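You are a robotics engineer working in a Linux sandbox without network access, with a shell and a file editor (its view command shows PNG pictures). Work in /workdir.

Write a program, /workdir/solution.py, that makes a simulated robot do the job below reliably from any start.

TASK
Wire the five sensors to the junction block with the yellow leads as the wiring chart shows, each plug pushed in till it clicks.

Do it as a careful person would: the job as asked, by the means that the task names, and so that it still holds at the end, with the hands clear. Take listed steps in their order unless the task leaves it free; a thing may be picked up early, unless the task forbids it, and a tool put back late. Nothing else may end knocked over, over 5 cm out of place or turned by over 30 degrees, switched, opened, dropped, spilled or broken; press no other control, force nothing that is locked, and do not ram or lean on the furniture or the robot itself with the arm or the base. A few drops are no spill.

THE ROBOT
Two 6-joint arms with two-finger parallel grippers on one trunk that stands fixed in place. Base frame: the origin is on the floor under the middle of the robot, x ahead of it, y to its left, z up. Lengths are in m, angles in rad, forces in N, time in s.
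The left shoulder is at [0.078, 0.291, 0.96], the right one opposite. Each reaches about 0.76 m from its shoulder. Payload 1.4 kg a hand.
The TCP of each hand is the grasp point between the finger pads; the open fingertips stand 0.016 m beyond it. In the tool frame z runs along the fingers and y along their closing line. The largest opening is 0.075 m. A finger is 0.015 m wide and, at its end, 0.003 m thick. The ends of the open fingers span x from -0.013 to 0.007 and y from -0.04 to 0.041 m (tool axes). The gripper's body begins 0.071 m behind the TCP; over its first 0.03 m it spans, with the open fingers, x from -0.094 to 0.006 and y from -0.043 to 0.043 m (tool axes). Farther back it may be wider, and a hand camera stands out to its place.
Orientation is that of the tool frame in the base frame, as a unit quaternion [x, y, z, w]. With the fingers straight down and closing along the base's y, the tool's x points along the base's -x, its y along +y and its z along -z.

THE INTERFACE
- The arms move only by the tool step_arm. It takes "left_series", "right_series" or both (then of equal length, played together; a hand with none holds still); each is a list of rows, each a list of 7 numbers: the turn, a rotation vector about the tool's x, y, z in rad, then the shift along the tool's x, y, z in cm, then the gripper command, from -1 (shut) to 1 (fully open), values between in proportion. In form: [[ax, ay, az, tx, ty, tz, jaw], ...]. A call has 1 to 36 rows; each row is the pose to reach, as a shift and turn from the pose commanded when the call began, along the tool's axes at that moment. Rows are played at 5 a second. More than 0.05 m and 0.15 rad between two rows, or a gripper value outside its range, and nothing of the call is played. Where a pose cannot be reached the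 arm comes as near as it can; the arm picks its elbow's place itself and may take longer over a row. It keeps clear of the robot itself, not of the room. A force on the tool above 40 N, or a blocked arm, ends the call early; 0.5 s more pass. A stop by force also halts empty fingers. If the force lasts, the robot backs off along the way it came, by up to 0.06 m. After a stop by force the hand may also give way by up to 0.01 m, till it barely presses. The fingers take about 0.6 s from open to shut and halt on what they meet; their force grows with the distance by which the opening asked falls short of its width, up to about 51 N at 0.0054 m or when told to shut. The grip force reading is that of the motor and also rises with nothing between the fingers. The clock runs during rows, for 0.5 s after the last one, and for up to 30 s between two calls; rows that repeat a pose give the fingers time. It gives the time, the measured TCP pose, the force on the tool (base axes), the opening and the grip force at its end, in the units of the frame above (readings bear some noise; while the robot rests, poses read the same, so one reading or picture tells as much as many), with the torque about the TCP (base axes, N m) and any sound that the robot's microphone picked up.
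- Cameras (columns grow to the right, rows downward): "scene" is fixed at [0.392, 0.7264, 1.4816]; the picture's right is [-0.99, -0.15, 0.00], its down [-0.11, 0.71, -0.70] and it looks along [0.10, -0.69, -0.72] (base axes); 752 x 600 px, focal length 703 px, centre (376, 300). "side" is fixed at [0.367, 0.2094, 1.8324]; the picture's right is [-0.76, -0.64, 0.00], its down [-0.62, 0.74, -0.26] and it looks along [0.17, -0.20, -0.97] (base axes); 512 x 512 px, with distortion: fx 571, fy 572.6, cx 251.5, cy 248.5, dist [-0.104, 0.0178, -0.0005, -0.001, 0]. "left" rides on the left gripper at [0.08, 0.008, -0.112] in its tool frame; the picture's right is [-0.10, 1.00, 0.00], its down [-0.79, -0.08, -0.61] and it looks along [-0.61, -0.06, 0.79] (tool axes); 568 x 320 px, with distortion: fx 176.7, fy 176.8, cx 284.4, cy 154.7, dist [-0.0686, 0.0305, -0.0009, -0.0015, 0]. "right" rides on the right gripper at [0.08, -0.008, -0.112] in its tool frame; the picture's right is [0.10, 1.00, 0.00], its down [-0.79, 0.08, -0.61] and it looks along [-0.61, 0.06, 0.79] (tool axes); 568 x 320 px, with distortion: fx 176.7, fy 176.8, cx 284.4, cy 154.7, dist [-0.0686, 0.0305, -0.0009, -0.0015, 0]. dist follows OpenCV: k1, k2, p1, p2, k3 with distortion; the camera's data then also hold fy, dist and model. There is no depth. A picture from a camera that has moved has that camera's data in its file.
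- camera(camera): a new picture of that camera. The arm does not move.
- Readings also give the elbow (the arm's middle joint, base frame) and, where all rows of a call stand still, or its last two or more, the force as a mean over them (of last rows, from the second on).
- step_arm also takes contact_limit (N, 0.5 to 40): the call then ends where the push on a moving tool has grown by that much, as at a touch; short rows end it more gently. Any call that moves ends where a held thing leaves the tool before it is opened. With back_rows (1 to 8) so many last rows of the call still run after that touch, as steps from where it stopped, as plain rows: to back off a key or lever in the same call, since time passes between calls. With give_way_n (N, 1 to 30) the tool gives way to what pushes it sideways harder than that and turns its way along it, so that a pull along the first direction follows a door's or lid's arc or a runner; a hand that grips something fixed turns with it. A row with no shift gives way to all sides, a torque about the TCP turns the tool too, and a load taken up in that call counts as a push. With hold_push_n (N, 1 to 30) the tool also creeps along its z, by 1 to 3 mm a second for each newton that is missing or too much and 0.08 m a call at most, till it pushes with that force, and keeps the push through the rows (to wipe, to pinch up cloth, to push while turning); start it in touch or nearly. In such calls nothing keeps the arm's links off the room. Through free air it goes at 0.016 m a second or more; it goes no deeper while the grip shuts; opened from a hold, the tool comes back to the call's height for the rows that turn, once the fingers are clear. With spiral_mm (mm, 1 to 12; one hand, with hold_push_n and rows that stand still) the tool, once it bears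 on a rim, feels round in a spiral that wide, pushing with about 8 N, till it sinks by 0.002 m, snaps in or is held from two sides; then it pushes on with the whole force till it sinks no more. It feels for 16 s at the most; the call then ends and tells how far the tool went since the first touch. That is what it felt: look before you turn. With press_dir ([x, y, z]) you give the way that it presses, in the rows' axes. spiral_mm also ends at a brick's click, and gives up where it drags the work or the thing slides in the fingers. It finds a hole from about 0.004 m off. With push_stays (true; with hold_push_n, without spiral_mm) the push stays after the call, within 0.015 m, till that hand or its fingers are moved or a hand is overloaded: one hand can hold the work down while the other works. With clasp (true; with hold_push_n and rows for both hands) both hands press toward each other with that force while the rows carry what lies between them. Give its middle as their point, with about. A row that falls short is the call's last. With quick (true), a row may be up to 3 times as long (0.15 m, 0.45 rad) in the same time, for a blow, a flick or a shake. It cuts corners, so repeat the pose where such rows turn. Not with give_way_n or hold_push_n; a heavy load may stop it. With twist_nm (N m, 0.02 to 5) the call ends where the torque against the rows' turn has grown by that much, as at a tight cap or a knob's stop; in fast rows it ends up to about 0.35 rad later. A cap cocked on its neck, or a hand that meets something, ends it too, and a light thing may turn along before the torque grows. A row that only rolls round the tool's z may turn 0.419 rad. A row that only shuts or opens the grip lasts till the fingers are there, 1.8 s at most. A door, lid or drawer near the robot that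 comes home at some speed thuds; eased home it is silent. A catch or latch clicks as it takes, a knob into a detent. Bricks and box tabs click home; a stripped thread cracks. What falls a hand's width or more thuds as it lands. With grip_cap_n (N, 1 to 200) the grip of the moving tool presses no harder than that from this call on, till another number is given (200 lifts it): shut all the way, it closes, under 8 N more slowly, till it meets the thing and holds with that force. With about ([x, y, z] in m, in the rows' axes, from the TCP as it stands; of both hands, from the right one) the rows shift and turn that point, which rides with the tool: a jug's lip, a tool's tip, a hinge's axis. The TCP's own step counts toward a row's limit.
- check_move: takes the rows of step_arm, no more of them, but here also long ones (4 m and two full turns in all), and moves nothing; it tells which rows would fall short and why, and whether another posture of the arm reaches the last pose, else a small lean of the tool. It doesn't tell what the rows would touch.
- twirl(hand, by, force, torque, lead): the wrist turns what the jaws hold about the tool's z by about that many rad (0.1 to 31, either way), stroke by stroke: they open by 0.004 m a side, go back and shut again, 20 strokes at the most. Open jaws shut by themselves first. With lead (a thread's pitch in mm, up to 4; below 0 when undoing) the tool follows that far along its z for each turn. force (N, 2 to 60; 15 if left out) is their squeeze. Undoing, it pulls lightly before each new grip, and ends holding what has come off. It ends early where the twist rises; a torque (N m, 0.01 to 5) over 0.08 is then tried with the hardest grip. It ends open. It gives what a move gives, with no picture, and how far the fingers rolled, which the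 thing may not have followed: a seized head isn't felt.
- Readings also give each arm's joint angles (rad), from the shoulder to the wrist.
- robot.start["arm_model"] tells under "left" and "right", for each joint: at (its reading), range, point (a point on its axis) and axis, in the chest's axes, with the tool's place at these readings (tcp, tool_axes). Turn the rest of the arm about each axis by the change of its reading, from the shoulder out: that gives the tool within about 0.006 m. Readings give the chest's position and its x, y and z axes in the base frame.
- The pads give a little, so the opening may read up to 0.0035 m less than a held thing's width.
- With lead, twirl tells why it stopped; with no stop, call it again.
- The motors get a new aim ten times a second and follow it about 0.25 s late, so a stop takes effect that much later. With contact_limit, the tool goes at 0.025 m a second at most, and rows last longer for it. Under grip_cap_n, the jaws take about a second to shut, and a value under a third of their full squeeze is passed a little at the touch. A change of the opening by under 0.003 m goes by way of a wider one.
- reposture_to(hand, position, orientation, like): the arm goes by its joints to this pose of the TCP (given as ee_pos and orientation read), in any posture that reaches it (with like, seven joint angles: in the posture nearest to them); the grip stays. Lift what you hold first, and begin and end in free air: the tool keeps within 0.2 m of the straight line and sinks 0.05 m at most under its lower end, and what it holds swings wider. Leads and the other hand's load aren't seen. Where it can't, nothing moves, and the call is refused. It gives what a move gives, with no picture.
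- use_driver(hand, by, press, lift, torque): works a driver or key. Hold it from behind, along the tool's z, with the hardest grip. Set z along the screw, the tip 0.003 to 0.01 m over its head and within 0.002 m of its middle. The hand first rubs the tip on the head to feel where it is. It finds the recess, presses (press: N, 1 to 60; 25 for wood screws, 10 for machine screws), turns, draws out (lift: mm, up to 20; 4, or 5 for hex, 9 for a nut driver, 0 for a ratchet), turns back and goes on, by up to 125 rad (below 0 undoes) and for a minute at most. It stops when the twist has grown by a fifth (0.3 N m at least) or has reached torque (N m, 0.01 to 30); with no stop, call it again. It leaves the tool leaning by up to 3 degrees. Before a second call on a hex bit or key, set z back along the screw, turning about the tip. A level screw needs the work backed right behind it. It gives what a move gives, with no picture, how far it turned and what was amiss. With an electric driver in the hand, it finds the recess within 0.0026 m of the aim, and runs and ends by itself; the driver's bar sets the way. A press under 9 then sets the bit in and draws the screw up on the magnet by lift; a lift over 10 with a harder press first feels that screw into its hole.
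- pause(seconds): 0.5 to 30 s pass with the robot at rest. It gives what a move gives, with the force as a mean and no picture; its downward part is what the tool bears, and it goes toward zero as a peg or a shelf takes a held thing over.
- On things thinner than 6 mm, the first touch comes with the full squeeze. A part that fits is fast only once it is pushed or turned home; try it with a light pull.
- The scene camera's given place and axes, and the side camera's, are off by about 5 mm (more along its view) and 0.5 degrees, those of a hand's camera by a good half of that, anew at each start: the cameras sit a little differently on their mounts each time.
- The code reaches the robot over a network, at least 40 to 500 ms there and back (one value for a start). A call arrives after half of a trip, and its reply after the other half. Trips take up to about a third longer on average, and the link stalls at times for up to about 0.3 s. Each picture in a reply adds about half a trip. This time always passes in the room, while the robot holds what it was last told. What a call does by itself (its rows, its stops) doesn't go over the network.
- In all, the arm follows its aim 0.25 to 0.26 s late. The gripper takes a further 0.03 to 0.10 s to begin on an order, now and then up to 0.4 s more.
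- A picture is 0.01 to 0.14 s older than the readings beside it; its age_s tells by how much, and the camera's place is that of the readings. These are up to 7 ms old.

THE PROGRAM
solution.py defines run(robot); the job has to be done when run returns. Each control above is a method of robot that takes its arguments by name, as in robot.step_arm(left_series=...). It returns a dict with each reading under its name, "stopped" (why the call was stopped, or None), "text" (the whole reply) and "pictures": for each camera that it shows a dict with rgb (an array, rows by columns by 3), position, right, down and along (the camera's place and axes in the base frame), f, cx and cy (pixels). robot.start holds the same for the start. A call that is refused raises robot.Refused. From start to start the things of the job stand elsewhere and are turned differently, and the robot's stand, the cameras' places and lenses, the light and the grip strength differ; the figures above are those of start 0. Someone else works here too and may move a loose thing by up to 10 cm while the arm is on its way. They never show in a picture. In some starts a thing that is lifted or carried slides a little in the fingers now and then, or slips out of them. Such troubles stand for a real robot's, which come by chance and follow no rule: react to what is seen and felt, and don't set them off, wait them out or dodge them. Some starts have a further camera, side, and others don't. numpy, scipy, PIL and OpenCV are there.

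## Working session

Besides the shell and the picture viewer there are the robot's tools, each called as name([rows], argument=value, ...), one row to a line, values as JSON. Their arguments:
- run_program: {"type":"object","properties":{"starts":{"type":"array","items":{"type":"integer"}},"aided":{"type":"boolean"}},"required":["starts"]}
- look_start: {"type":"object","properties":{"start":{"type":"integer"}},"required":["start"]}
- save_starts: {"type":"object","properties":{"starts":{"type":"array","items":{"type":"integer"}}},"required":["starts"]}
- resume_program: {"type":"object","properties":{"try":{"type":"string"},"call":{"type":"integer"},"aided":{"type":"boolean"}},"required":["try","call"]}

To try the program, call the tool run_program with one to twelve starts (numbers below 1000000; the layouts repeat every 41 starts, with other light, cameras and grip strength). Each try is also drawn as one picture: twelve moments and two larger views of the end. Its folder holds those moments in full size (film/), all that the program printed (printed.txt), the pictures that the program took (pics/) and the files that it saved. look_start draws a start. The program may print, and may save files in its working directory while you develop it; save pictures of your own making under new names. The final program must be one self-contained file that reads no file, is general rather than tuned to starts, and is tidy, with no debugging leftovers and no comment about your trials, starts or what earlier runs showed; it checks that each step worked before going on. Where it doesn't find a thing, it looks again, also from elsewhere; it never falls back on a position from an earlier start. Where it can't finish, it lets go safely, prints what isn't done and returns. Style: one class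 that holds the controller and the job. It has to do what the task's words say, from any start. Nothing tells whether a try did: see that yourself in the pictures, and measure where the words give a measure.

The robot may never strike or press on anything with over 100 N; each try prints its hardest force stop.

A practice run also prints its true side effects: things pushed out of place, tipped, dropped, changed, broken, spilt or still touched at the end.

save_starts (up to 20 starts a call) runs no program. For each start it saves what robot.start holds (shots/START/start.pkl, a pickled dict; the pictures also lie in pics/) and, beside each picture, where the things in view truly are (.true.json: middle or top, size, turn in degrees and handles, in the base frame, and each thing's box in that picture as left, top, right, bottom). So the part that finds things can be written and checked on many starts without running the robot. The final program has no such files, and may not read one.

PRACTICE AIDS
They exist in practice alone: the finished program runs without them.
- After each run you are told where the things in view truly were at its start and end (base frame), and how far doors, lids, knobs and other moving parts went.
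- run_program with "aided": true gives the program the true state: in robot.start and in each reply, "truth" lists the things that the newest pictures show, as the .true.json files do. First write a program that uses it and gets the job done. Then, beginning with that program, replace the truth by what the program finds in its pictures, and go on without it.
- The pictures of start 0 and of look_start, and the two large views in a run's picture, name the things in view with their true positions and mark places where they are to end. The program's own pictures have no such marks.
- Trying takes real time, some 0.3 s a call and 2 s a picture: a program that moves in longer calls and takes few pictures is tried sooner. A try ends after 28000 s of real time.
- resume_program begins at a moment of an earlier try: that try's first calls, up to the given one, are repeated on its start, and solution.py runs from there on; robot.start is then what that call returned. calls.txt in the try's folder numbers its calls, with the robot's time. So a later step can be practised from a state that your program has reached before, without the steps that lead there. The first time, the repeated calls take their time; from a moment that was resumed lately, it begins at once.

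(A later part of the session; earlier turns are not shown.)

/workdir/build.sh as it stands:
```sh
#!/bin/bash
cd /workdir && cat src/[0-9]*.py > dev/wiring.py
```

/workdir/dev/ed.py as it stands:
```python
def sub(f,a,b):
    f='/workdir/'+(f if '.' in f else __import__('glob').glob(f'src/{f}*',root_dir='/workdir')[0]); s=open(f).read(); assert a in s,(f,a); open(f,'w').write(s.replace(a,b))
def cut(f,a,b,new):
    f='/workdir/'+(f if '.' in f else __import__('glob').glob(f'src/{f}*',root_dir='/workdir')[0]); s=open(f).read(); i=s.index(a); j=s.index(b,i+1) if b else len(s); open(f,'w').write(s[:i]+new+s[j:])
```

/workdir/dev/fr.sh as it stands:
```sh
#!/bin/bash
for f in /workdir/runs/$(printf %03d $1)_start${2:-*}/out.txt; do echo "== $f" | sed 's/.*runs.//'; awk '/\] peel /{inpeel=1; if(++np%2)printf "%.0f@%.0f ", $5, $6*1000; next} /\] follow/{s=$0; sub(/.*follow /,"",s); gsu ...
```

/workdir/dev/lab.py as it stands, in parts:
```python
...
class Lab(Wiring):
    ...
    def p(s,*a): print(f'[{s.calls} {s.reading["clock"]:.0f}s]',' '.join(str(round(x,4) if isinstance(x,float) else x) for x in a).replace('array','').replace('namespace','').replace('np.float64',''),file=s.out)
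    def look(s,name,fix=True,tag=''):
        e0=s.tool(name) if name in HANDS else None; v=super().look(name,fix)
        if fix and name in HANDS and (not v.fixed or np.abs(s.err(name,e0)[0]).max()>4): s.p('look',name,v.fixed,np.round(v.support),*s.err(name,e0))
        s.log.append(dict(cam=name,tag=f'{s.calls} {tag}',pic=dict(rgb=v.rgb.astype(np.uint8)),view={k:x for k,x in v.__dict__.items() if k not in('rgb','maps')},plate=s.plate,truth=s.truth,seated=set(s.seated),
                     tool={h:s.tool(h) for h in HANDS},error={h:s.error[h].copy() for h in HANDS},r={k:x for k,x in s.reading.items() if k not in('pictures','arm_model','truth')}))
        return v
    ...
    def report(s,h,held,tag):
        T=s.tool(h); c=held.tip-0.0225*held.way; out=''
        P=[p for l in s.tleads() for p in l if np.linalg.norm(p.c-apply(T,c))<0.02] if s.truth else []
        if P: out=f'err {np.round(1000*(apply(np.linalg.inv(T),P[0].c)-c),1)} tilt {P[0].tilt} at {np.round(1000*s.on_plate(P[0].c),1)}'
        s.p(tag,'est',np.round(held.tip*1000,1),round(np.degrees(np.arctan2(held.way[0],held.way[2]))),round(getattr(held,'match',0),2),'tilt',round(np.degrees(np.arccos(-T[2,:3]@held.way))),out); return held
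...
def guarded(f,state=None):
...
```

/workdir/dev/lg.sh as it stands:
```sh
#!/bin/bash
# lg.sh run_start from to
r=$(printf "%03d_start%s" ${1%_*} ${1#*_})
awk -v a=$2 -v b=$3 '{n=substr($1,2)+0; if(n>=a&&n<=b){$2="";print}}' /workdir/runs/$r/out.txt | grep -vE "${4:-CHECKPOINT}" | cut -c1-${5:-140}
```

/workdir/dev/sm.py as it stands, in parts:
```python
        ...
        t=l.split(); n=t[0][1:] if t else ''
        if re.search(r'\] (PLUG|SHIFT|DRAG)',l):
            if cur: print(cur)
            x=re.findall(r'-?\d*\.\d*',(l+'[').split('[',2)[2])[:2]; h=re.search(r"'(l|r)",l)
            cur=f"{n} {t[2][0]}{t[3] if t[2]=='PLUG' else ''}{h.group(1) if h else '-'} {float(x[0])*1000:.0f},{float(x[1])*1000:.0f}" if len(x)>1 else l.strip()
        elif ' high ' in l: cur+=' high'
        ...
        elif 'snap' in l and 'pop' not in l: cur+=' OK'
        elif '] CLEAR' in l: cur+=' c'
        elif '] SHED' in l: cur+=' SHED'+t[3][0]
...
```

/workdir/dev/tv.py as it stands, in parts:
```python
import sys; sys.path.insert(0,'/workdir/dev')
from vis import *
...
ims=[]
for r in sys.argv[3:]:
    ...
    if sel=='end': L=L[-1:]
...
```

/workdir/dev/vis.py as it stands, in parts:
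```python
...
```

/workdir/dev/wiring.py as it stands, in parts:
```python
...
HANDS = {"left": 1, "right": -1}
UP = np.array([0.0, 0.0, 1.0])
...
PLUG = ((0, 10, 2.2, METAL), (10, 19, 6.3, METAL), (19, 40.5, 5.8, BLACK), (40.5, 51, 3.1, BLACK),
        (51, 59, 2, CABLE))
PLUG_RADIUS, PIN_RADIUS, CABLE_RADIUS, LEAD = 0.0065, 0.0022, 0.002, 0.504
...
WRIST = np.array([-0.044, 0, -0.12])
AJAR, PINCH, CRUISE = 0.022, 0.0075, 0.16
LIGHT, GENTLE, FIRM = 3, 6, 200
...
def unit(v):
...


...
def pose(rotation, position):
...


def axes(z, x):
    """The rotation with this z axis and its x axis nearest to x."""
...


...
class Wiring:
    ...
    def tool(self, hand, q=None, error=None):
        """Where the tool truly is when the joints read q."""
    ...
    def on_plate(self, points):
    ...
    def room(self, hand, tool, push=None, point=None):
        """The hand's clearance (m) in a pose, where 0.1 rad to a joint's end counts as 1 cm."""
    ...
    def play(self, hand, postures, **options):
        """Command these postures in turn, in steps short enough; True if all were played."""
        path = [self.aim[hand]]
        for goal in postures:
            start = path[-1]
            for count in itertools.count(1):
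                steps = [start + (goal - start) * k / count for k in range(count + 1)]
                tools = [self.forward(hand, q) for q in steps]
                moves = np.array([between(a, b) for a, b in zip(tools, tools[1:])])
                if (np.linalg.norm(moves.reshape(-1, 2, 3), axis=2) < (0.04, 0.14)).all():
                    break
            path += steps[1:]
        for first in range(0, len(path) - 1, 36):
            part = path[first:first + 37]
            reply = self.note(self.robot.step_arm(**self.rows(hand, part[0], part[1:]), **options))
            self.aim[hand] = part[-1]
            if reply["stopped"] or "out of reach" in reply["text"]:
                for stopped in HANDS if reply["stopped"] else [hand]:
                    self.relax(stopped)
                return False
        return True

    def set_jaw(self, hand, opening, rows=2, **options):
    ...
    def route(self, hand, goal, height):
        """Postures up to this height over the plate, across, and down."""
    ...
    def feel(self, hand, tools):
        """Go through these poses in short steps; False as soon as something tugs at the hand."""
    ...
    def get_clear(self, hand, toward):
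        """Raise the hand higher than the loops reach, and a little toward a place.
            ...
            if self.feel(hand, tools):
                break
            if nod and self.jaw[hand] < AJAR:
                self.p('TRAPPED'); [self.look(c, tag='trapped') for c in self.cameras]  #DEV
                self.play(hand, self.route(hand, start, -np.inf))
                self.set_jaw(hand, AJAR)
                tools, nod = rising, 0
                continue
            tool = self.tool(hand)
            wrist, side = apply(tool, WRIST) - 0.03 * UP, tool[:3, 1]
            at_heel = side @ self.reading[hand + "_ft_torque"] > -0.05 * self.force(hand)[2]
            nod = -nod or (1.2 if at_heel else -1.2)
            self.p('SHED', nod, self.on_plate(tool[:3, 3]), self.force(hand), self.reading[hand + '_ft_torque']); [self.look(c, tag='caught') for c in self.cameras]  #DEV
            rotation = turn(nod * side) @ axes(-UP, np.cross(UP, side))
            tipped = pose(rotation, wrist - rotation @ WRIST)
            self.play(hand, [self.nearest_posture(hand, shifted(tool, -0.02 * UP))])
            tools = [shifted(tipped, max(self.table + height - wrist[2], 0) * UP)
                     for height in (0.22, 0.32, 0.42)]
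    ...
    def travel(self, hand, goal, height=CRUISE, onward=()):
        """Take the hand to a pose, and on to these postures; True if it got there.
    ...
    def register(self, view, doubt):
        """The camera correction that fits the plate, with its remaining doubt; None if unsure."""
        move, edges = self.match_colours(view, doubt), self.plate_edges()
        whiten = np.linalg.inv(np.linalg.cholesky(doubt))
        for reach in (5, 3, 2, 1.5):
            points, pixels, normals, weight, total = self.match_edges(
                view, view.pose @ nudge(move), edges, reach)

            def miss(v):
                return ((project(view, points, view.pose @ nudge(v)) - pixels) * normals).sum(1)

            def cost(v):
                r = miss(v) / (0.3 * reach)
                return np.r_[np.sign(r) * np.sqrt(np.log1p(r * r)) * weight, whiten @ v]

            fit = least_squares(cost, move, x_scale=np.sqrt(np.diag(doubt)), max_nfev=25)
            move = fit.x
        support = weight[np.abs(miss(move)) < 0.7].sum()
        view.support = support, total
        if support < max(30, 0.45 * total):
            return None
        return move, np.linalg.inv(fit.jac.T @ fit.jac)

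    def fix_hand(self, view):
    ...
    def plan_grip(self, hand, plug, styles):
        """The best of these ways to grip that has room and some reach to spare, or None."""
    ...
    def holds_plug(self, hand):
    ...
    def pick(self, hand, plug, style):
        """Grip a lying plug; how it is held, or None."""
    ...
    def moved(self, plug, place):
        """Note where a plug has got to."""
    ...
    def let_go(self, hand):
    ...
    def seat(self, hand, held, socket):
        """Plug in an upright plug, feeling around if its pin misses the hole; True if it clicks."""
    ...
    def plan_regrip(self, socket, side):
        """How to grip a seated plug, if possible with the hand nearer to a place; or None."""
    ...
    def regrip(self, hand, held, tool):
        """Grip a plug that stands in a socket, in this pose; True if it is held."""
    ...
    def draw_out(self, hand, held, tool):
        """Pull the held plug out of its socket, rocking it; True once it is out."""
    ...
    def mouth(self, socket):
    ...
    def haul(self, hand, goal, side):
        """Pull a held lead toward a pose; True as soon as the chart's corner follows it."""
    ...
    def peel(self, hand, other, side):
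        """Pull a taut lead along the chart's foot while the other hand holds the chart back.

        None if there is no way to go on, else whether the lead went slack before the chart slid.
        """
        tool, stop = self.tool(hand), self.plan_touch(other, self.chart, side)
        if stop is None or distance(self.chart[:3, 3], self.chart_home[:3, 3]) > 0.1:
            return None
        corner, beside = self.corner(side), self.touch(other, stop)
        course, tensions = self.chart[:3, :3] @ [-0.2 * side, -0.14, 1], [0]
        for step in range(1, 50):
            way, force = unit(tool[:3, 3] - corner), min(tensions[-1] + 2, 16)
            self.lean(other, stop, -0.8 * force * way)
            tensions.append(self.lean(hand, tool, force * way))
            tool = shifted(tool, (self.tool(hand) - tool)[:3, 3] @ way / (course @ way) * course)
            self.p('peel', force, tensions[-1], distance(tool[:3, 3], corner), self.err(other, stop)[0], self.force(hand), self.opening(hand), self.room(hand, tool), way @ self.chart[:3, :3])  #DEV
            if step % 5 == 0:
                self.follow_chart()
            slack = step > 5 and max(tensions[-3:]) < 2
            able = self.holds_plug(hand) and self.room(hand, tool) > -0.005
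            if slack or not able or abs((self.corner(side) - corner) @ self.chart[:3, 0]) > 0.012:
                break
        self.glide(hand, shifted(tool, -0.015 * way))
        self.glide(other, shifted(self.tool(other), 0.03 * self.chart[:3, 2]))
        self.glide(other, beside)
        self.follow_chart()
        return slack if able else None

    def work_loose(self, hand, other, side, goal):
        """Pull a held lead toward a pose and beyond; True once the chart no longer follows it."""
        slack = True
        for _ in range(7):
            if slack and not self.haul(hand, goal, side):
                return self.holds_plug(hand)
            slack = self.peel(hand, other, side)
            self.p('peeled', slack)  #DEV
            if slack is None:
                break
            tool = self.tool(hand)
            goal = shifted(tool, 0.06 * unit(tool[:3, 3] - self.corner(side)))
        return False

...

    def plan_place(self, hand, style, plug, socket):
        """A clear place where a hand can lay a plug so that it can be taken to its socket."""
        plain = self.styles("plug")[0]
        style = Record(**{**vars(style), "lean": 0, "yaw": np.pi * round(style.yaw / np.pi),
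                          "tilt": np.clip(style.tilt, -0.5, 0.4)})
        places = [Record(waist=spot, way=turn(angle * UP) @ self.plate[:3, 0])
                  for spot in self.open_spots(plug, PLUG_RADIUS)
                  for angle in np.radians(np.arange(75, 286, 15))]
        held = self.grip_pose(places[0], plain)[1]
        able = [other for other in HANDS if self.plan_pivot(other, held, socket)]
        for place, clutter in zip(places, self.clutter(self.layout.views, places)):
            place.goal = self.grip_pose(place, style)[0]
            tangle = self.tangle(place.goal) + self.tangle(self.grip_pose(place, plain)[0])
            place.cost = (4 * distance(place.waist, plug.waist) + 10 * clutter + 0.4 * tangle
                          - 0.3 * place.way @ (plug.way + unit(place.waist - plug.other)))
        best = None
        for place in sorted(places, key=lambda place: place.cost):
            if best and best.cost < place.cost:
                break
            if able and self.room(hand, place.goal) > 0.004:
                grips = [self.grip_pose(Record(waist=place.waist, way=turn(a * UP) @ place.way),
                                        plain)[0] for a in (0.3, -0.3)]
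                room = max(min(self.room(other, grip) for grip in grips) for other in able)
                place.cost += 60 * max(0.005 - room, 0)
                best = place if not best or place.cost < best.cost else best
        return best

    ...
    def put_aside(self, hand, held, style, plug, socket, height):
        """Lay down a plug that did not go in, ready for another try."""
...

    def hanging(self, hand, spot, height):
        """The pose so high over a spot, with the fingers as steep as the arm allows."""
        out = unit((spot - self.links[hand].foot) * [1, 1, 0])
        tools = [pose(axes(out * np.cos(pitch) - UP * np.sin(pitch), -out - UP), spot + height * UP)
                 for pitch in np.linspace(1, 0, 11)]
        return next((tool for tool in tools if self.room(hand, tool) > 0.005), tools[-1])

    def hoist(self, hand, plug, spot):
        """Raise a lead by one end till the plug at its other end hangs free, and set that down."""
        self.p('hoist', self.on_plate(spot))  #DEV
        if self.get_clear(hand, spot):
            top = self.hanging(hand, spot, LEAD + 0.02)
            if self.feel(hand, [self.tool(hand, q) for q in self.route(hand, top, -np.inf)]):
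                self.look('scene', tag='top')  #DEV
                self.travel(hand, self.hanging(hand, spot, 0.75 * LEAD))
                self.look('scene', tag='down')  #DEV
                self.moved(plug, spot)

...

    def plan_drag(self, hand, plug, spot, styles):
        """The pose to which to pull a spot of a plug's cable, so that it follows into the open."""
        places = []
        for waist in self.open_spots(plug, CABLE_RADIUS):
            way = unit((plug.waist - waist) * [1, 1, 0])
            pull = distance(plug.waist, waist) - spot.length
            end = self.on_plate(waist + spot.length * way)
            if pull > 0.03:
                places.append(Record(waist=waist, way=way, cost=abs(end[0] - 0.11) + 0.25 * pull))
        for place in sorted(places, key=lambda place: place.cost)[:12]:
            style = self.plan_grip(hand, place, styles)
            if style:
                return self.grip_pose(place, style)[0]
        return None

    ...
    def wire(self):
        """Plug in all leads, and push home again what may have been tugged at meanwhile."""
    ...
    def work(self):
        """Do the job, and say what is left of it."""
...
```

run_program(starts=[19,60,101,4], aided=true)

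```text
start 19: the program ran to its end; ended at 367 s after 228 calls; force stops 0; side effects: none; picture: runs/054_start19/film.png
truly, at the start (base frame, m): sensor lead middle [0.392, -0.011, 0.745]; sensor plug middle [0.375, 0.264, 0.747], turned -177.0 degrees; sensor plug middle [0.393, -0.288, 0.747], turned -3.0 degrees; sensor lead middle [0.401, 0.063, 0.745]; sensor plug middle [0.396, 0.34, 0.747], turned -175.0 degrees; sensor plug middle [0.383, -0.213, 0.747], turned -13.0 degrees; sensor lead middle [0.466, 0.097, 0.743]; sensor plug middle [0.436, 0.372, 0.747], turned 7.0 degrees; sensor plug middle [0.496, -0.179, 0.747], turned 7.0 degrees; sensor lead middle [0.424, -0.032, 0.743]; sensor plug middle [0.41, 0.245, 0.747], turned 6.0 degrees; sensor plug middle [0.438, -0.309, 0.747], turned 4.0 degrees; sensor lead middle [0.594, 0.073, 0.744]; sensor plug middle [0.642, 0.346, 0.747], turned -12.0 degrees; sensor plug middle [0.547, -0.2, 0.747], turned 171.0 degrees; wiring chart middle [0.678, 0.006, 0.873], turned -92.0 degrees
truly, at the end (base frame, m): sensor lead middle [0.392, -0.011, 0.745]; sensor plug middle [0.375, 0.264, 0.747], turned -177.0 degrees; sensor plug middle [0.393, -0.288, 0.747], turned -3.0 degrees; sensor lead middle [0.401, 0.063, 0.745]; sensor plug middle [0.396, 0.34, 0.747], turned -175.0 degrees; sensor plug middle [0.383, -0.213, 0.747], turned -13.0 degrees; sensor lead middle [0.462, 0.096, 0.743]; sensor plug middle [0.436, 0.373, 0.747], turned 12.0 degrees; sensor plug middle [0.496, -0.179, 0.747], turned 10.0 degrees; sensor lead middle [0.424, -0.032, 0.743]; sensor plug middle [0.41, 0.245, 0.747], turned 8.0 degrees; sensor plug middle [0.438, -0.309, 0.747], turned 9.0 degrees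; sensor lead middle [0.547, 0.115, 0.75]; sensor plug middle [0.489, 0.261, 0.751], turned -119.0 degrees; sensor plug middle [0.559, -0.092, 0.747], turned -7.0 degrees; foot bush middle [0.297, -0.558, 0.755], turned 180.0 degrees

start 60: the program ran to its end; ended at 589 s after 470 calls; force stops 0; side effects: none; picture: runs/054_start60/film.png
truly, at the start (base frame, m): sensor lead middle [0.392, -0.011, 0.745]; sensor plug middle [0.375, 0.264, 0.747], turned -177.0 degrees; sensor plug middle [0.393, -0.288, 0.747], turned -3.0 degrees; sensor lead middle [0.401, 0.063, 0.745]; sensor plug middle [0.396, 0.34, 0.747], turned -175.0 degrees; sensor plug middle [0.383, -0.213, 0.747], turned -13.0 degrees; sensor lead middle [0.466, 0.097, 0.743]; sensor plug middle [0.436, 0.372, 0.747], turned 7.0 degrees; sensor plug middle [0.496, -0.179, 0.747], turned 7.0 degrees; sensor lead middle [0.424, -0.032, 0.743]; sensor plug middle [0.41, 0.245, 0.747], turned 6.0 degrees; sensor plug middle [0.438, -0.309, 0.747], turned 4.0 degrees; sensor lead middle [0.594, 0.073, 0.744]; sensor plug middle [0.642, 0.346, 0.747], turned -12.0 degrees; sensor plug middle [0.547, -0.2, 0.747], turned 171.0 degrees; foot bush middle [0.297, -0.558, 0.755], turned 180.0 degrees
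truly, at the end (base frame, m): sensor lead middle [0.392, -0.011, 0.745]; sensor plug middle [0.375, 0.264, 0.747], turned -177.0 degrees; sensor plug middle [0.393, -0.288, 0.747], turned -3.0 degrees; sensor lead middle [0.401, 0.063, 0.745]; sensor plug middle [0.396, 0.34, 0.747], turned -175.0 degrees; sensor plug middle [0.383, -0.213, 0.747], turned -13.0 degrees; sensor lead middle [0.465, 0.097, 0.743]; sensor plug middle [0.436, 0.372, 0.747], turned 7.0 degrees; sensor plug middle [0.496, -0.179, 0.747], turned 11.0 degrees; sensor lead middle [0.424, -0.032, 0.743]; sensor plug middle [0.41, 0.245, 0.747], turned 6.0 degrees; sensor plug middle [0.438, -0.309, 0.747], turned 4.0 degrees; sensor lead middle [0.535, 0.096, 0.751]; sensor plug middle [0.471, 0.261, 0.747], turned 21.0 degrees; sensor plug middle [0.558, -0.118, 0.747], turned -162.0 degrees; foot bush middle [0.297, -0.558, 0.755], turned 180.0 degrees

start 101: the program ran to its end; ended at 276 s after 191 calls; force stops 0; side effects: none; picture: runs/054_start101/film.png
truly, at the start (base frame, m): sensor lead middle [0.392, -0.011, 0.745]; sensor plug middle [0.375, 0.264, 0.747], turned -177.0 degrees; sensor plug middle [0.393, -0.288, 0.747], turned -3.0 degrees; sensor lead middle [0.401, 0.063, 0.745]; sensor plug middle [0.396, 0.34, 0.747], turned -175.0 degrees; sensor plug middle [0.383, -0.213, 0.747], turned -13.0 degrees; sensor lead middle [0.466, 0.097, 0.743]; sensor plug middle [0.436, 0.372, 0.747], turned 7.0 degrees; sensor plug middle [0.496, -0.179, 0.747], turned 7.0 degrees; sensor lead middle [0.424, -0.032, 0.743]; sensor plug middle [0.41, 0.245, 0.747], turned 6.0 degrees; sensor plug middle [0.438, -0.309, 0.747], turned 4.0 degrees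; sensor lead middle [0.594, 0.073, 0.744]; sensor plug middle [0.642, 0.346, 0.747], turned -12.0 degrees; sensor plug middle [0.547, -0.2, 0.747], turned 171.0 degrees; wiring chart middle [0.678, 0.006, 0.873], turned -92.0 degrees
truly, at the end (base frame, m): sensor lead middle [0.392, -0.011, 0.745]; sensor plug middle [0.375, 0.264, 0.747], turned -177.0 degrees; sensor plug middle [0.393, -0.288, 0.747], turned -3.0 degrees; sensor lead middle [0.401, 0.063, 0.745]; sensor plug middle [0.396, 0.34, 0.747], turned -175.0 degrees; sensor plug middle [0.383, -0.213, 0.747], turned -13.0 degrees; sensor lead middle [0.467, 0.097, 0.743]; sensor plug middle [0.436, 0.372, 0.747], turned 9.0 degrees; sensor plug middle [0.496, -0.179, 0.747], turned 7.0 degrees; sensor lead middle [0.424, -0.032, 0.743]; sensor plug middle [0.41, 0.245, 0.747], turned 3.0 degrees; sensor plug middle [0.438, -0.309, 0.747], turned 5.0 degrees; sensor lead middle [0.485, 0.158, 0.749]; sensor plug middle [0.474, 0.258, 0.75], turned -20.0 degrees; sensor plug middle [0.554, -0.046, 0.747], turned 20.0 degrees; foot bush middle [0.297, -0.558, 0.755], turned 180.0 degrees

start 4: the program ran to its end; ended at 349 s after 216 calls; force stops 0; side effects: none; picture: runs/054_start4/film.png
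truly, at the start (base frame, m): sensor lead middle [0.488, 0.157, 0.743]; sensor plug middle [0.494, 0.43, 0.747], turned 6.0 degrees; sensor plug middle [0.486, -0.115, 0.747], turned 19.0 degrees; sensor lead middle [0.51, -0.017, 0.744]; sensor plug middle [0.463, 0.255, 0.747], turned -82.0 degrees; sensor plug middle [0.547, -0.291, 0.747], turned 8.0 degrees; sensor lead middle [0.581, 0.063, 0.743]; sensor plug middle [0.584, 0.341, 0.747], turned 0.0 degrees; sensor plug middle [0.578, -0.214, 0.747], turned 0.0 degrees; sensor lead middle [0.609, 0.152, 0.743]; sensor plug middle [0.623, 0.429, 0.747], turned -2.0 degrees; sensor plug middle [0.594, -0.124, 0.747], turned -3.0 degrees; sensor lead middle [0.676, 0.181, 0.745]; sensor plug middle [0.649, 0.457, 0.747], turned 6.0 degrees; sensor plug middle [0.699, -0.093, 0.747], turned -179.0 degrees; foot bush middle [0.397, -0.458, 0.755], turned 180.0 degrees
truly, at the end (base frame, m): sensor lead middle [0.488, 0.157, 0.743]; sensor plug middle [0.494, 0.43, 0.747], turned 6.0 degrees; sensor plug middle [0.486, -0.115, 0.747], turned 18.0 degrees; sensor lead middle [0.511, -0.017, 0.744]; sensor plug middle [0.464, 0.255, 0.747], turned -110.0 degrees; sensor plug middle [0.547, -0.291, 0.747], turned 10.0 degrees; sensor lead middle [0.581, 0.063, 0.743]; sensor plug middle [0.584, 0.341, 0.747], turned 2.0 degrees; sensor plug middle [0.578, -0.214, 0.747], turned 0.0 degrees; sensor lead middle [0.603, 0.153, 0.743]; sensor plug middle [0.623, 0.429, 0.747], turned -2.0 degrees; sensor plug middle [0.595, -0.123, 0.747], turned 5.0 degrees; sensor lead middle [0.62, 0.206, 0.744]; sensor plug middle [0.661, 0.469, 0.747], turned 170.0 degrees; sensor plug middle [0.496, 0.023, 0.747], turned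 142.0 degrees; foot bush middle [0.397, -0.503, 0.755], turned 180.0 degrees
```

```bash
cd /workdir; dev/fr.sh 54
```

```text
054_start101/out.txt
[28 FREE
[-22 -0 151.] 0.78 1@117 4@119 6@122 9@125 11@128 [-20 5 140.] 0.72 12@134 13@136 12@138 12@141 10@149 [-18 5 149.] 0.72 9@158 10@164 10@172 10@178 9@185 10@191 10@194 10@196 [-13 1 155.] 0.72 9@201 10@204 9@211 9@217 10@222 [-13 2 159.] 0.72 0@251 peeled True
[ 9 -12 105.] 0.71 [ 9 -12 106.] 0.71 [175 freed True
[ 8 -12 108.] 0.76 [ 9 -12 107.] 0.76 [ 8 -12 108.] 0.76 
054_start19/out.txt
[28 FREE
[-23 -1 155.] 0.66 1@120 4@122 5@126 7@130 8@136 [-21 4 156.] 0.64 8@144 7@152 8@158 8@165 9@172 [-20 4 160.] 0.64 10@178 10@183 9@190 8@201 10@204 [-18 3 167.] 0.65 10@206 10@207 10@208 11@208 11@207 [-19 6 168.] 0.64 11@207 11@207 11@207 10@208 10@210 [ -0 -10 164.] 0.69 peeled False
1@217 1@226 1@234 [ 2 -8 152.] 0.69 peeled True
[ 2 -8 151.] 0.7 [203 freed True
[ 2 -8 151.] 0.69 [20 -2 75.] 0.71 
054_start4/out.txt
[27 FREE
[ 2 4 -12.] 0.78 [ 2 4 -13.] 0.78 [40 FREE
[48 FREE
[-15 12 -88.] 0.77 2@109 6@109 9@110 12@112 12@117 [ -5 12 -65.] 0.58 15@118 14@124 15@126 14@131 15@135 [ -3 14 -71.] 0.58 15@138 16@139 16@139 16@139 16@140 [ -3 14 -74.] 0.58 16@140 16@140 16@139 16@140 16@140 [ -3 13 -74.] 0.58 16@140 16@140 16@140 16@140 16@140 [ 15 31 -61.] 0.72 peeled False
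1@168 1@178 0@188 [ 20 29 -39.] 0.67 peeled True
[ 20 29 -41.] 0.67 [205 freed True
[ 20 29 -39.] 0.77 
054_start60/out.txt
[28 FREE
[-22 -1 162.] 0.65 1@115 4@117 6@120 8@124 10@127 [-20 4 151.] 0.63 11@133 10@141 11@147 12@150 12@151 [-20 4 152.] 0.64 12@151 12@151 12@152 12@153 12@154 [-19 4 154.] 0.64 12@155 12@157 11@159 12@160 12@161 11@164 11@166 11@169 [-19 5 155.] 0.64 11@171 11@174 peeled False
4@169 7@170 [ -3 -8 157.] 0.63 9@173 10@177 11@180 11@184 10@188 11@192 11@196 10@199 11@203 10@206 11@207 11@208 11@208 11@208 11@209 [ -3 -8 160.] 0.63 11@209 11@209 11@209 11@209 11@210 11@209 11@209 [ 8 -23 174.] 0.69 peeled False
2@202 5@204 8@206 10@209 12@209 [ 10 -20 163.] 0.64 12@210 12@210 12@210 11@211 12@212 [ 9 -18 167.] 0.64 11@213 12@213 12@213 12@213 12@213 12@213 12@213 12@213 [ 8 -17 164.] 0.64 12@213 12@213 12@213 12@213 12@214 [ 8 -16 160.] 0.64 12@214 12@214 peeled False
1@234 1@243 [ 41 -36 114.] 0.67 2@251 peeled True
[ 40 -36 115.] 0.69 [454 freed True
[ 41 -36 115.] 0.72 [ 41 -36 116.] 0.72 
```

```bash
cd /workdir && cat > tmp/e7.py <<'E'
import sys; sys.path.insert(0,'/workdir/dev')
from ed import *
sub('65','''        None if there is no way to go on, else whether the lead went slack before the chart slid.
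''','''        It ends where the lead goes slack or the chart slides aside. False if the hands can't go on.
''')
sub('65','''> 0.1:
            return None
        corner, beside''','''> 0.1:
            return False
        corner, beside''')
sub('65','        return slack if able else None','        return able')
cut('65','        slack = True\n','            tool = self.tool(hand)\n            goal = shifted','''        for _ in range(7):
            if not self.haul(hand, goal, side):
                return self.holds_plug(hand)
            if not self.peel(hand, other, side):
                break
            self.p('peeled', 1)  #DEV
''')
E
python tmp/e7.py && ./build.sh; python dev/sm.py 52 24 | head -40; dev/lg.sh 52_24 20 60 | head -20; python dev/tv.py scene 2 '52_24:range(27,30)' 52_24:end
```

```text
== 052_start24
48 P0r 102,-241 o12.7 v-1.5 w t1 p OK {stopped in row 4 (right hand): the arm was blocked; the comm}
111 P7l 81,322 o12.4 v-1.2 w t0 p OK
163 P3r 80,-326 o12.4 v-5.5 w t1 p OK
224 D- 30,224 c SHED- SHED1 SHED- SHED1 SHED- c
339 P6l 96,159 o12.7 c {heard: pop} UNSEATED7
373 P6l 82,367 o13.0 v-3.4 w t5 p OK
430 P7l -82,306
436 P7l -81,299 o12.1 v-4.9 LEFT
483 S- 77,180
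497 D- 79,180
511 P7l 72,181
527 P7l 71,174
541 S- 70,182
557 D- 80,186 c c
612 P7l 74,201
628 P7l 73,196
644 S- 73,194
660 D- 73,193 c
693 P7l 50,163
707 P7l 48,152 c
733 S- 57,161
747 D- 48,152
761 P7l 48,152 c
787 P7l 58,176 c
813 S- 56,162
827 D- 51,158
841 P7l 51,158 [846 1946s
[21  calibrate right True [75. 88.]
[23  calibrate right True [124. 146.]
[25  stretch right True [59. 72.]
[26  chart [ 0.3337 -0.086 0.1121] 0.5723 [7.8961 5.4976] [4 3 2 1 0] [2 4 0 3 1]
[27  survey 1 UNSURE 80,-326:m0.68l1 single 3s
[37  survey 5 UNSURE 80,-329:m0.68l0 single 7s
[38  survey 1 UNSURE 80,-326:m0.66l0 single 1s
[48  survey 5 UNSURE 81,-329:m0.69l0 single 5s
[48  PLUG 0 [ 0.1015 -0.2409 -0.0255] [ 0.069 -0.9976 0. ] ('right', (0.0), 0.25, (0.13))
[51  pick fit [ 0.103 -0.2428 -0.0255] [ 0.0655 -0.9979 0. ] 0.6397
[53  pick fit [ 0.1034 -0.2424 -0.0255] [ 0.0708 -0.9975 0. ] 0.5781
[56  landed [-1.5 -0.1 -0. ] [-0.1 0.2 -0.1] [-0.4 -1.4 3.3]
[57  gentle 0.0133 [-1.6 -0.4 -0.4] [-0.2 0.3 0.2]
[58  shut 0.0127 29.9 [-1.2 -0.7 -0.4] [-0.2 0.3 0.1]
[59  lifted est [31.4 -0. 19.3] 76 0 tilt 90 err [ 0.7 -0.1 1.5] tilt 90 at [ 103. -249. -1.]
[60  seen est [32. -0.7 18.2] 78 0.35 tilt 92 err [0.3 0.9 0.9] tilt 90 at [ 103. -249. -1.]
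[60  pivot plan (2, 0, 0.6)
```

View /workdir/tmp/m.png

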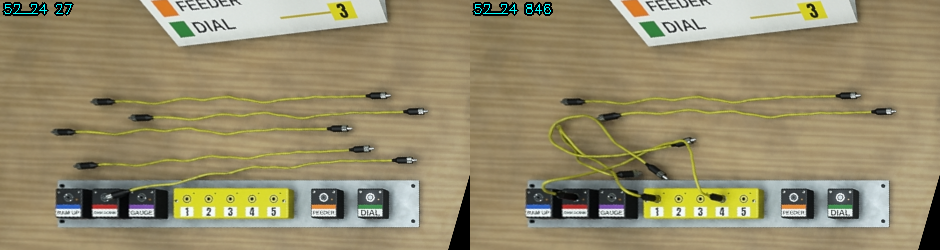

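```bash
cd /workdir && python - <<'E'
import sys; sys.path.insert(0,'/workdir/dev')
from ed import *
sub('70','LEAD + 0.02)','LEAD + 0.1)')
sub('70','0.75 * LEAD))','LEAD - 0.08))')
sub('dev/sm.py',"(PLUG|SHIFT|DRAG)","(PLUG|SHIFT|DRAG|REHANG|REPLUG)")
sub('dev/sm.py',"{t[2][0]}","{t[2] if t[2][0]=='R' else t[2][0]}")
sub('dev/sm.py',"        elif '] CLEAR' in l","        elif re.search('TRAPPED|HALFIN|AGAIN|FREE|freed|FAINT',l): cur+=' '+t[2]\n        elif '] CLEAR' in l")
E
./build.sh; cat > solution.py <<'E'
import sys; sys.path.insert(0,'/workdir/dev')
from lab import *
def job(w):
    w.cap=100; w.work()
run=guarded(job)
E
ls runs/052_start24/state*; cat dev/hv.py | head -30
```

```text
runs/052_start24/state_100.pkl
runs/052_start24/state_152.pkl
runs/052_start24/state_213.pkl
runs/052_start24/state_26.pkl
runs/052_start24/state_338.pkl
runs/052_start24/state_37.pkl
runs/052_start24/state_372.pkl
runs/052_start24/state_429.pkl
runs/052_start24/state_435.pkl
runs/052_start24/state_472.pkl
runs/052_start24/state_486.pkl
runs/052_start24/state_500.pkl
runs/052_start24/state_516.pkl
runs/052_start24/state_530.pkl
runs/052_start24/state_546.pkl
runs/052_start24/state_601.pkl
runs/052_start24/state_617.pkl
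runs/052_start24/state_633.pkl
runs/052_start24/state_649.pkl
runs/052_start24/state_692.pkl
runs/052_start24/state_696.pkl
runs/052_start24/state_722.pkl
runs/052_start24/state_736.pkl
runs/052_start24/state_750.pkl
runs/052_start24/state_776.pkl
runs/052_start24/state_802.pkl
runs/052_start24/state_816.pkl
runs/052_start24/state_830.pkl
runs/052_start24/state_845.pkl
import sys; sys.path.insert(0,'/workdir/dev')
from vis import *
# hv.py cols radius hand run[:sel]  fixed-camera crops about a hand
ims=[]
for r in sys.argv[4:]:
    r,_,sel=r.partition(':'); L=[l for l in load(r) if l['cam'] not in HANDS]; w=W(0)
    if sel: L=[l for l in L if int(l['tag'].split()[0]) in eval(sel)]
    for l in L:
        v=V(w,l); c=project(v,apply(l['tool'][sys.argv[3]],[0,0,-0.04]))
        ims.append(lab(crop(v.rgb,c,r=int(sys.argv[2]),z=2),r+' '+l['tag']))
mont(ims,int(sys.argv[1]))
```

run_program(starts=[24], aided=true)

```text
start 24: the program ran to its end; ended at 231 s after 104 calls; force stops 0; side effects: none; picture: runs/055_start24/film.png
truly, at the start (base frame, m): sensor lead middle [0.474, 0.08, 0.751]; sensor plug middle [0.42, 0.348, 0.787], turned 169.0 degrees; sensor plug middle [0.495, -0.195, 0.747], turned 5.0 degrees; sensor lead middle [0.501, 0.168, 0.743]; sensor plug middle [0.483, 0.445, 0.747], turned 16.0 degrees; sensor plug middle [0.517, -0.109, 0.747], turned 16.0 degrees; sensor lead middle [0.587, 0.059, 0.743]; sensor plug middle [0.58, 0.337, 0.747], turned 2.0 degrees; sensor plug middle [0.593, -0.218, 0.747], turned 2.0 degrees; sensor lead middle [0.618, 0.135, 0.743]; sensor plug middle [0.611, 0.412, 0.747], turned 2.0 degrees; sensor plug middle [0.625, -0.143, 0.747], turned 2.0 degrees; sensor lead middle [0.555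, 0.212, 0.743]; sensor plug middle [0.551, 0.489, 0.747], turned 2.0 degrees; sensor plug middle [0.559, -0.065, 0.747], turned 1.0 degrees; foot bush middle [0.397, -0.408, 0.755], turned 180.0 degrees
truly, at the end (base frame, m): sensor lead middle [0.515, -0.093, 0.748]; sensor plug middle [0.602, -0.157, 0.747], turned 5.0 degrees; sensor plug middle [0.55, -0.247, 0.747], turned -17.0 degrees; sensor lead middle [0.501, 0.168, 0.743]; sensor plug middle [0.484, 0.445, 0.747], turned 15.0 degrees; sensor plug middle [0.518, -0.109, 0.747], turned 20.0 degrees; sensor lead middle [0.587, 0.059, 0.743]; sensor plug middle [0.58, 0.337, 0.747], turned 6.0 degrees; sensor plug middle [0.593, -0.218, 0.747], turned 5.0 degrees; sensor lead middle [0.618, 0.135, 0.743]; sensor plug middle [0.611, 0.412, 0.747], turned 2.0 degrees; sensor plug middle [0.625, -0.143, 0.747], turned 2.0 degrees; sensor lead middle [0.555, 0.212, 0.743]; sensor plug middle [0.551, 0.489, 0.747], turned 3.0 degrees; sensor plug middle [0.559, -0.065, 0.747], turned 26.0 degrees
Traceback (most recent call last):
  File "/workdir/dev/lab.py", line 101, in run
    try: f(w)
         ~^^^
  File "solution.py", line 4, in job
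    w.cap=100; w.work()
               ~~~~~~^^
  File "/workdir/dev/wiring.py", line 2213, in work
    self.wire()
    ~~~~~~~~~^^
  File "/workdir/dev/wiring.py", line 2188, in wire
    while self.plug_all() and self.tugged and rounds < 3:
          ~~~~~~~~~~~~~^^
  File "/workdir/dev/wiring.py", line 2180, in plug_all
    views = self.inspect()
  File "/workdir/dev/lab.py", line 43, in inspect
    if s.calls>getattr(s,'cap',1700): raise TimeoutError('call cap')
                                      ^^^^^^^^^^^^^^^^^^^^^^^^^^^^^^
TimeoutError: call cap
```

```bash
cd /workdir && dev/lg.sh 55_24 38 200; cat dev/pv.py
```

```text
[38  survey 1 UNSURE 80,-326:m0.66l0 single 1s
[48  survey 5 UNSURE 81,-333:m0.67l1 single 5s
[48  REHANG [ 0.0557 0.1705 -0.0255] right [ 0.081 -0.3329 -0.0255] [ 0.14 -0.38 -0.0255]
[50  look right False [17. 42.] [-0. -0. -0.] [-0. -0. 0.]
[50  pick fit [ 0.081 -0.3284 -0.0255] [ 0.0037 -1. 0. ] 0.7056
[52  look right False [22. 46.] [ 0. -0. 0.] [-0. -0. 0.]
[52  pick fit [ 0.081 -0.3286 -0.0255] [ 0.0129 -0.9999 0. ] 0.6022
[55  landed [-2.1 -0.6 -3.2] [-0.1 0.2 -0. ] [-5.2 -2.5 2.6]
[56  gentle 0.013 [-2.2 -0.5 -3.2] [-0.2 0.5 -0. ]
[57  shut 0.0124 35.0 [-2.4 -0.5 -3.2] [-0.2 0.5 -0. ]
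[58  hoist [ 0.11 -0.34 -0.0255]
[58  CLEAR 0.0
[104  Traceback (most recent call last):
import sys; sys.path.insert(0,'/workdir/dev')
from vis import *
# pv.py cols radius run:calls ...   (radius 0 = whole picture)
ims=[]; r0=int(sys.argv[2])
for r in sys.argv[3:]:
    r,_,sel=r.partition(':'); sel=eval(sel)
    for l in load(r):
        if int(l['tag'].split()[0]) in sel: ims.append(lab(crop(l['pic']['rgb'],(285,125),r=r0,z=max(1,135//r0)) if r0 else l['pic']['rgb'],r+' '+l['tag']))
mont(ims,int(sys.argv[1]))
```

```bash
cd /workdir && python dev/pv.py 2 0 '55_24:range(60,104)'; python - <<'E'
from PIL import Image
import glob
a=Image.open('/workdir/tmp/m.png'); print(a.size); print(sorted(glob.glob('/workdir/runs/055_start24/film/*')))
E
```

```text
(1504, 600)
['/workdir/runs/055_start24/film/00_0s.png', '/workdir/runs/055_start24/film/01_18s.png', '/workdir/runs/055_start24/film/02_31s.png', '/workdir/runs/055_start24/film/03_50s.png', '/workdir/runs/055_start24/film/04_74s.png', '/workdir/runs/055_start24/film/05_91s.png', '/workdir/runs/055_start24/film/06_106s.png', '/workdir/runs/055_start24/film/07_126s.png', '/workdir/runs/055_start24/film/08_156s.png', '/workdir/runs/055_start24/film/09_186s.png', '/workdir/runs/055_start24/film/10_207s.png', '/workdir/runs/055_start24/film/11_231s.png']
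```

View /workdir/tmp/m.png

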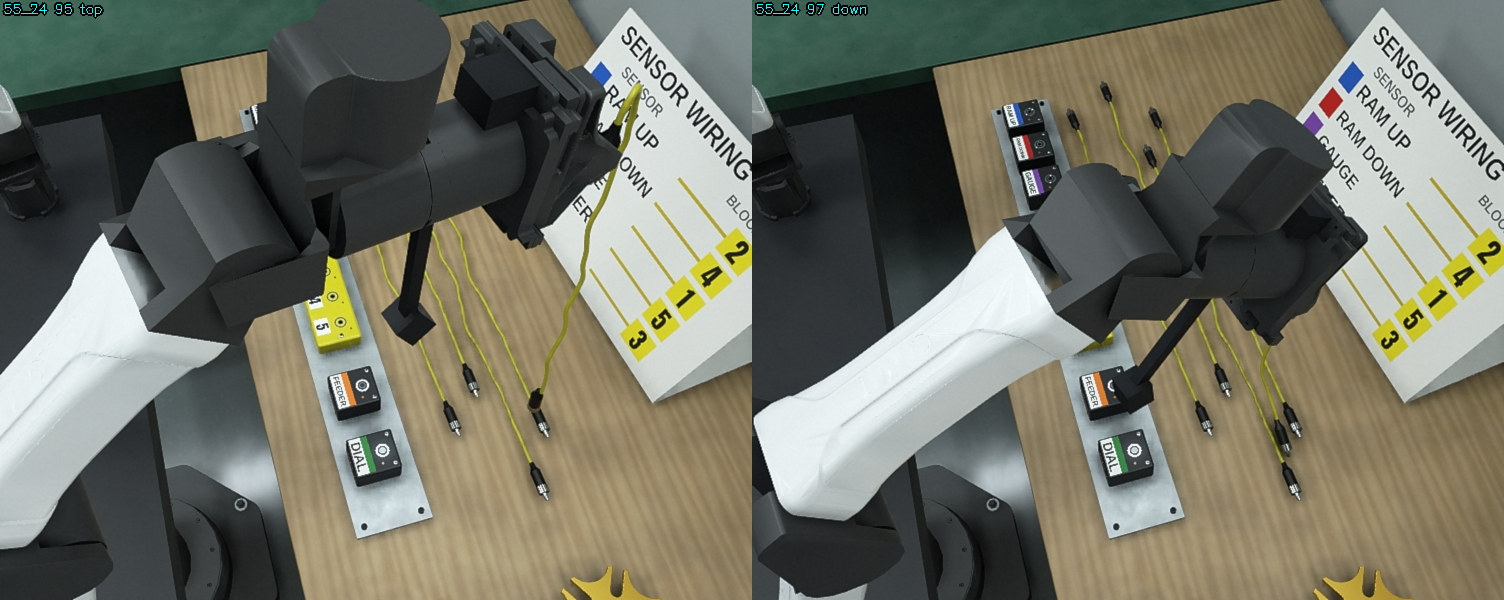

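View /workdir/runs/055_start24/film/11_231s.png

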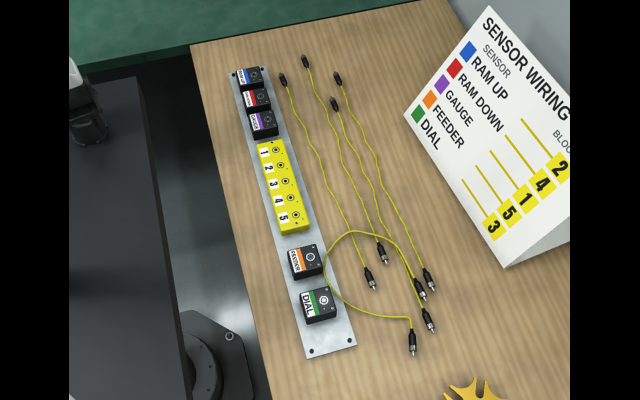

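```bash
cd /workdir && cat > tmp/e8.py <<'E'
import sys; sys.path.insert(0,'/workdir/dev')
from ed import *
sub('70','''    def plan_place(self, hand, style, plug, socket):
        """A clear place where a hand can lay a plug so that it can be taken to its socket."""
        plain = self.styles("plug")[0]
        style = Record(**{**vars(style), "lean": 0, "yaw": np.pi * round(style.yaw / np.pi),
                          "tilt": np.clip(style.tilt, -0.5, 0.4)})
''','''    def plan_place(self, hand, style, plug, socket):
        """A clear place where a hand can lay a plug so that it can be taken to its socket.

        With no style of grip, the plug hangs from the hand by its lead.
        """
        plain, hung = self.styles("plug")[0], style is None
        style = plain if hung else Record(**{
            **vars(style), "lean": 0, "yaw": np.pi * round(style.yaw / np.pi),
            "tilt": np.clip(style.tilt, -0.5, 0.4)})
''')
sub('70','''            if able and self.room(hand, place.goal) > 0.004:
''','''            tool = self.hanging(hand, held, place.waist, HOIST) if hung else place.goal
            if able and self.room(hand, tool) > 0.004:
''')
sub('00','AJAR, PINCH, CRUISE = 0.022, 0.0075, 0.16','AJAR, PINCH, CRUISE, HOIST = 0.022, 0.0075, 0.16, 0.6')
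cut('70','    def hanging(','    def plan_drag(','''    def hanging(self, hand, held, spot, height):
        """The pose at this height from which a held plug's lead hangs down over a spot."""
        out = unit((spot - self.links[hand].foot) * [1, 1, 0])
        for pitch in np.linspace(1, 0, 6):
            rotation = axes(out * np.cos(pitch) - UP * np.sin(pitch), -out - UP)
            tool = pose(rotation, spot + height * UP + rotation @ held.way * [0.1, 0.1, 0])
            if self.room(hand, tool) > 0.005:
                break
        return tool

    def hoist(self, hand, held, plug, spot):
        """Raise a lead by one end till the plug at its other end hangs free, and set that down."""
        self.p('hoist', self.on_plate(spot))  #DEV
        if not self.get_clear(hand, spot):
            return False
        top, low = (self.hanging(hand, held, spot, height) for height in (HOIST, 0.7 * HOIST))
        if not self.feel(hand, [self.tool(hand, q) for q in self.route(hand, top, -np.inf)]):
            return False
        self.look('scene', tag='top')  #DEV
        self.travel(hand, low)
        self.look('scene', tag='down')  #DEV
        self.moved(plug, spot)
        return True

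    def rehang(self, plug, socket, tries):
        """Move a plug by hanging it from its mate. None if there is no way to, else if it went."""
        mate = plug.mate
        if plug.tied or not mate:
            return mate and self.replug(plug, socket)
        styles = {hand: self.plan_grip(hand, mate, self.styles("shift", tries)) for hand in HANDS}
        for hand in sorted((hand for hand in HANDS if styles[hand]), key=lambda h: styles[h].cost):
            place = self.plan_place(hand, None, plug, socket)
            if place:
                self.p('REHANG', self.on_plate(plug.waist), repr(hand), self.on_plate(mate.waist))  #DEV
                held = self.pick(hand, mate, styles[hand])
                if not held:
                    return False
                done, mate.other = self.hoist(hand, held, plug, place.waist), plug.waist
                self.put_aside(hand, held, styles[hand], mate, self.wiring[socket], 0.02)
                return done
        return None

    def replug(self, plug, socket):
        """Hang a plug from its seated mate, which comes out of its socket for that time."""
        mate = plug.mate
        grip = self.plan_regrip(mate.socket, self.mouth(socket))
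        place = grip and self.plan_place(grip[0], None, plug, socket)
        if not place:
            return None
        hand, held, _ = grip
        self.at_mouth = mate.waist; self.p('REPLUG', self.on_plate(plug.waist), repr(hand), mate.socket)  #DEV
        if not (self.regrip(*grip) and self.draw_out(*grip)):
            self.tugged.add(mate.socket)
            self.let_go(hand)
            return False
        self.seated.remove(mate.socket)
        self.sounds = []
        done = self.hoist(hand, held, plug, place.waist)
        self.report(hand, held, 'drawn')  #DEV
        if self.seat(hand, held, mate.socket):
            self.let_go(hand)
        else:
            mate.way, mate.other = -self.plate[:3, 0], plug.waist
            self.put_aside(hand, held, self.styles("plug")[0], mate, mate.socket, CRUISE)
        return done

''')
E
python tmp/e8.py && ./build.sh; cat > solution.py <<'E'
import sys; sys.path.insert(0,'/workdir/dev')
from lab import *
def job(w):
    w.cap=380; w.wire()
run=guarded(job,'/workdir/runs/052_start24/state_213.pkl')
E
```

```text
(no output)
```

resume_program(try="052_start24", call=213, aided=true)

```text
start 24: the program ran to its end; ended at 813 s after 179 calls; force stops 0; side effects: none; picture: runs/056_start24/film.png
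truly, at the start (base frame, m): sensor lead middle [0.474, 0.08, 0.751]; sensor plug middle [0.42, 0.348, 0.787], turned 169.0 degrees; sensor plug middle [0.495, -0.195, 0.747], turned 5.0 degrees; sensor lead middle [0.501, 0.168, 0.743]; sensor plug middle [0.483, 0.445, 0.747], turned 16.0 degrees; sensor plug middle [0.517, -0.109, 0.747], turned 16.0 degrees; sensor lead middle [0.587, 0.059, 0.743]; sensor plug middle [0.58, 0.337, 0.747], turned 2.0 degrees; sensor plug middle [0.593, -0.218, 0.747], turned 2.0 degrees; sensor lead middle [0.618, 0.135, 0.743]; sensor plug middle [0.611, 0.412, 0.747], turned 2.0 degrees; sensor plug middle [0.625, -0.143, 0.747], turned 2.0 degrees; sensor lead middle [0.555, 0.212, 0.743]; sensor plug middle [0.551, 0.489, 0.747], turned 2.0 degrees; sensor plug middle [0.559, -0.065, 0.747], turned 1.0 degrees; foot bush middle [0.397, -0.408, 0.755], turned 180.0 degrees
truly, at the end (base frame, m): sensor lead middle [0.483, 0.233, 0.794]; sensor plug middle [0.416, 0.375, 0.793], turned 0.0 degrees; sensor plug middle [0.414, 0.098, 0.785], turned 180.0 degrees; sensor lead middle [0.496, 0.226, 0.843]; sensor plug middle [0.416, 0.305, 0.793], turned -135.0 degrees; sensor plug middle [0.414, 0.224, 0.785], turned -157.0 degrees; sensor lead middle [0.587, 0.059, 0.743]; sensor plug middle [0.58, 0.337, 0.747], turned 6.0 degrees; sensor plug middle [0.593, -0.218, 0.747], turned 4.0 degrees; sensor lead middle [0.618, 0.135, 0.743]; sensor plug middle [0.611, 0.412, 0.747], turned 2.0 degrees; sensor plug middle [0.625, -0.143, 0.747], turned 2.0 degrees; sensor lead middle [0.555, 0.212, 0.743]; sensor plug middle [0.55, 0.49, 0.747], turned 8.0 degrees; sensor plug middle [0.559, -0.065, 0.747], turned 6.0 degrees
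Traceback (most recent call last):
  File "/workdir/dev/lab.py", line 101, in run
    try: f(w)
         ~^^^
  File "solution.py", line 4, in job
    w.cap=380; w.wire()
               ~~~~~~^^
  File "/workdir/dev/wiring.py", line 2202, in wire
    while self.plug_all() and self.tugged and rounds < 3:
          ~~~~~~~~~~~~~^^
  File "/workdir/dev/wiring.py", line 2194, in plug_all
    views = self.inspect()
  File "/workdir/dev/lab.py", line 43, in inspect
    if s.calls>getattr(s,'cap',1700): raise TimeoutError('call cap')
                                      ^^^^^^^^^^^^^^^^^^^^^^^^^^^^^^
TimeoutError: call cap
```

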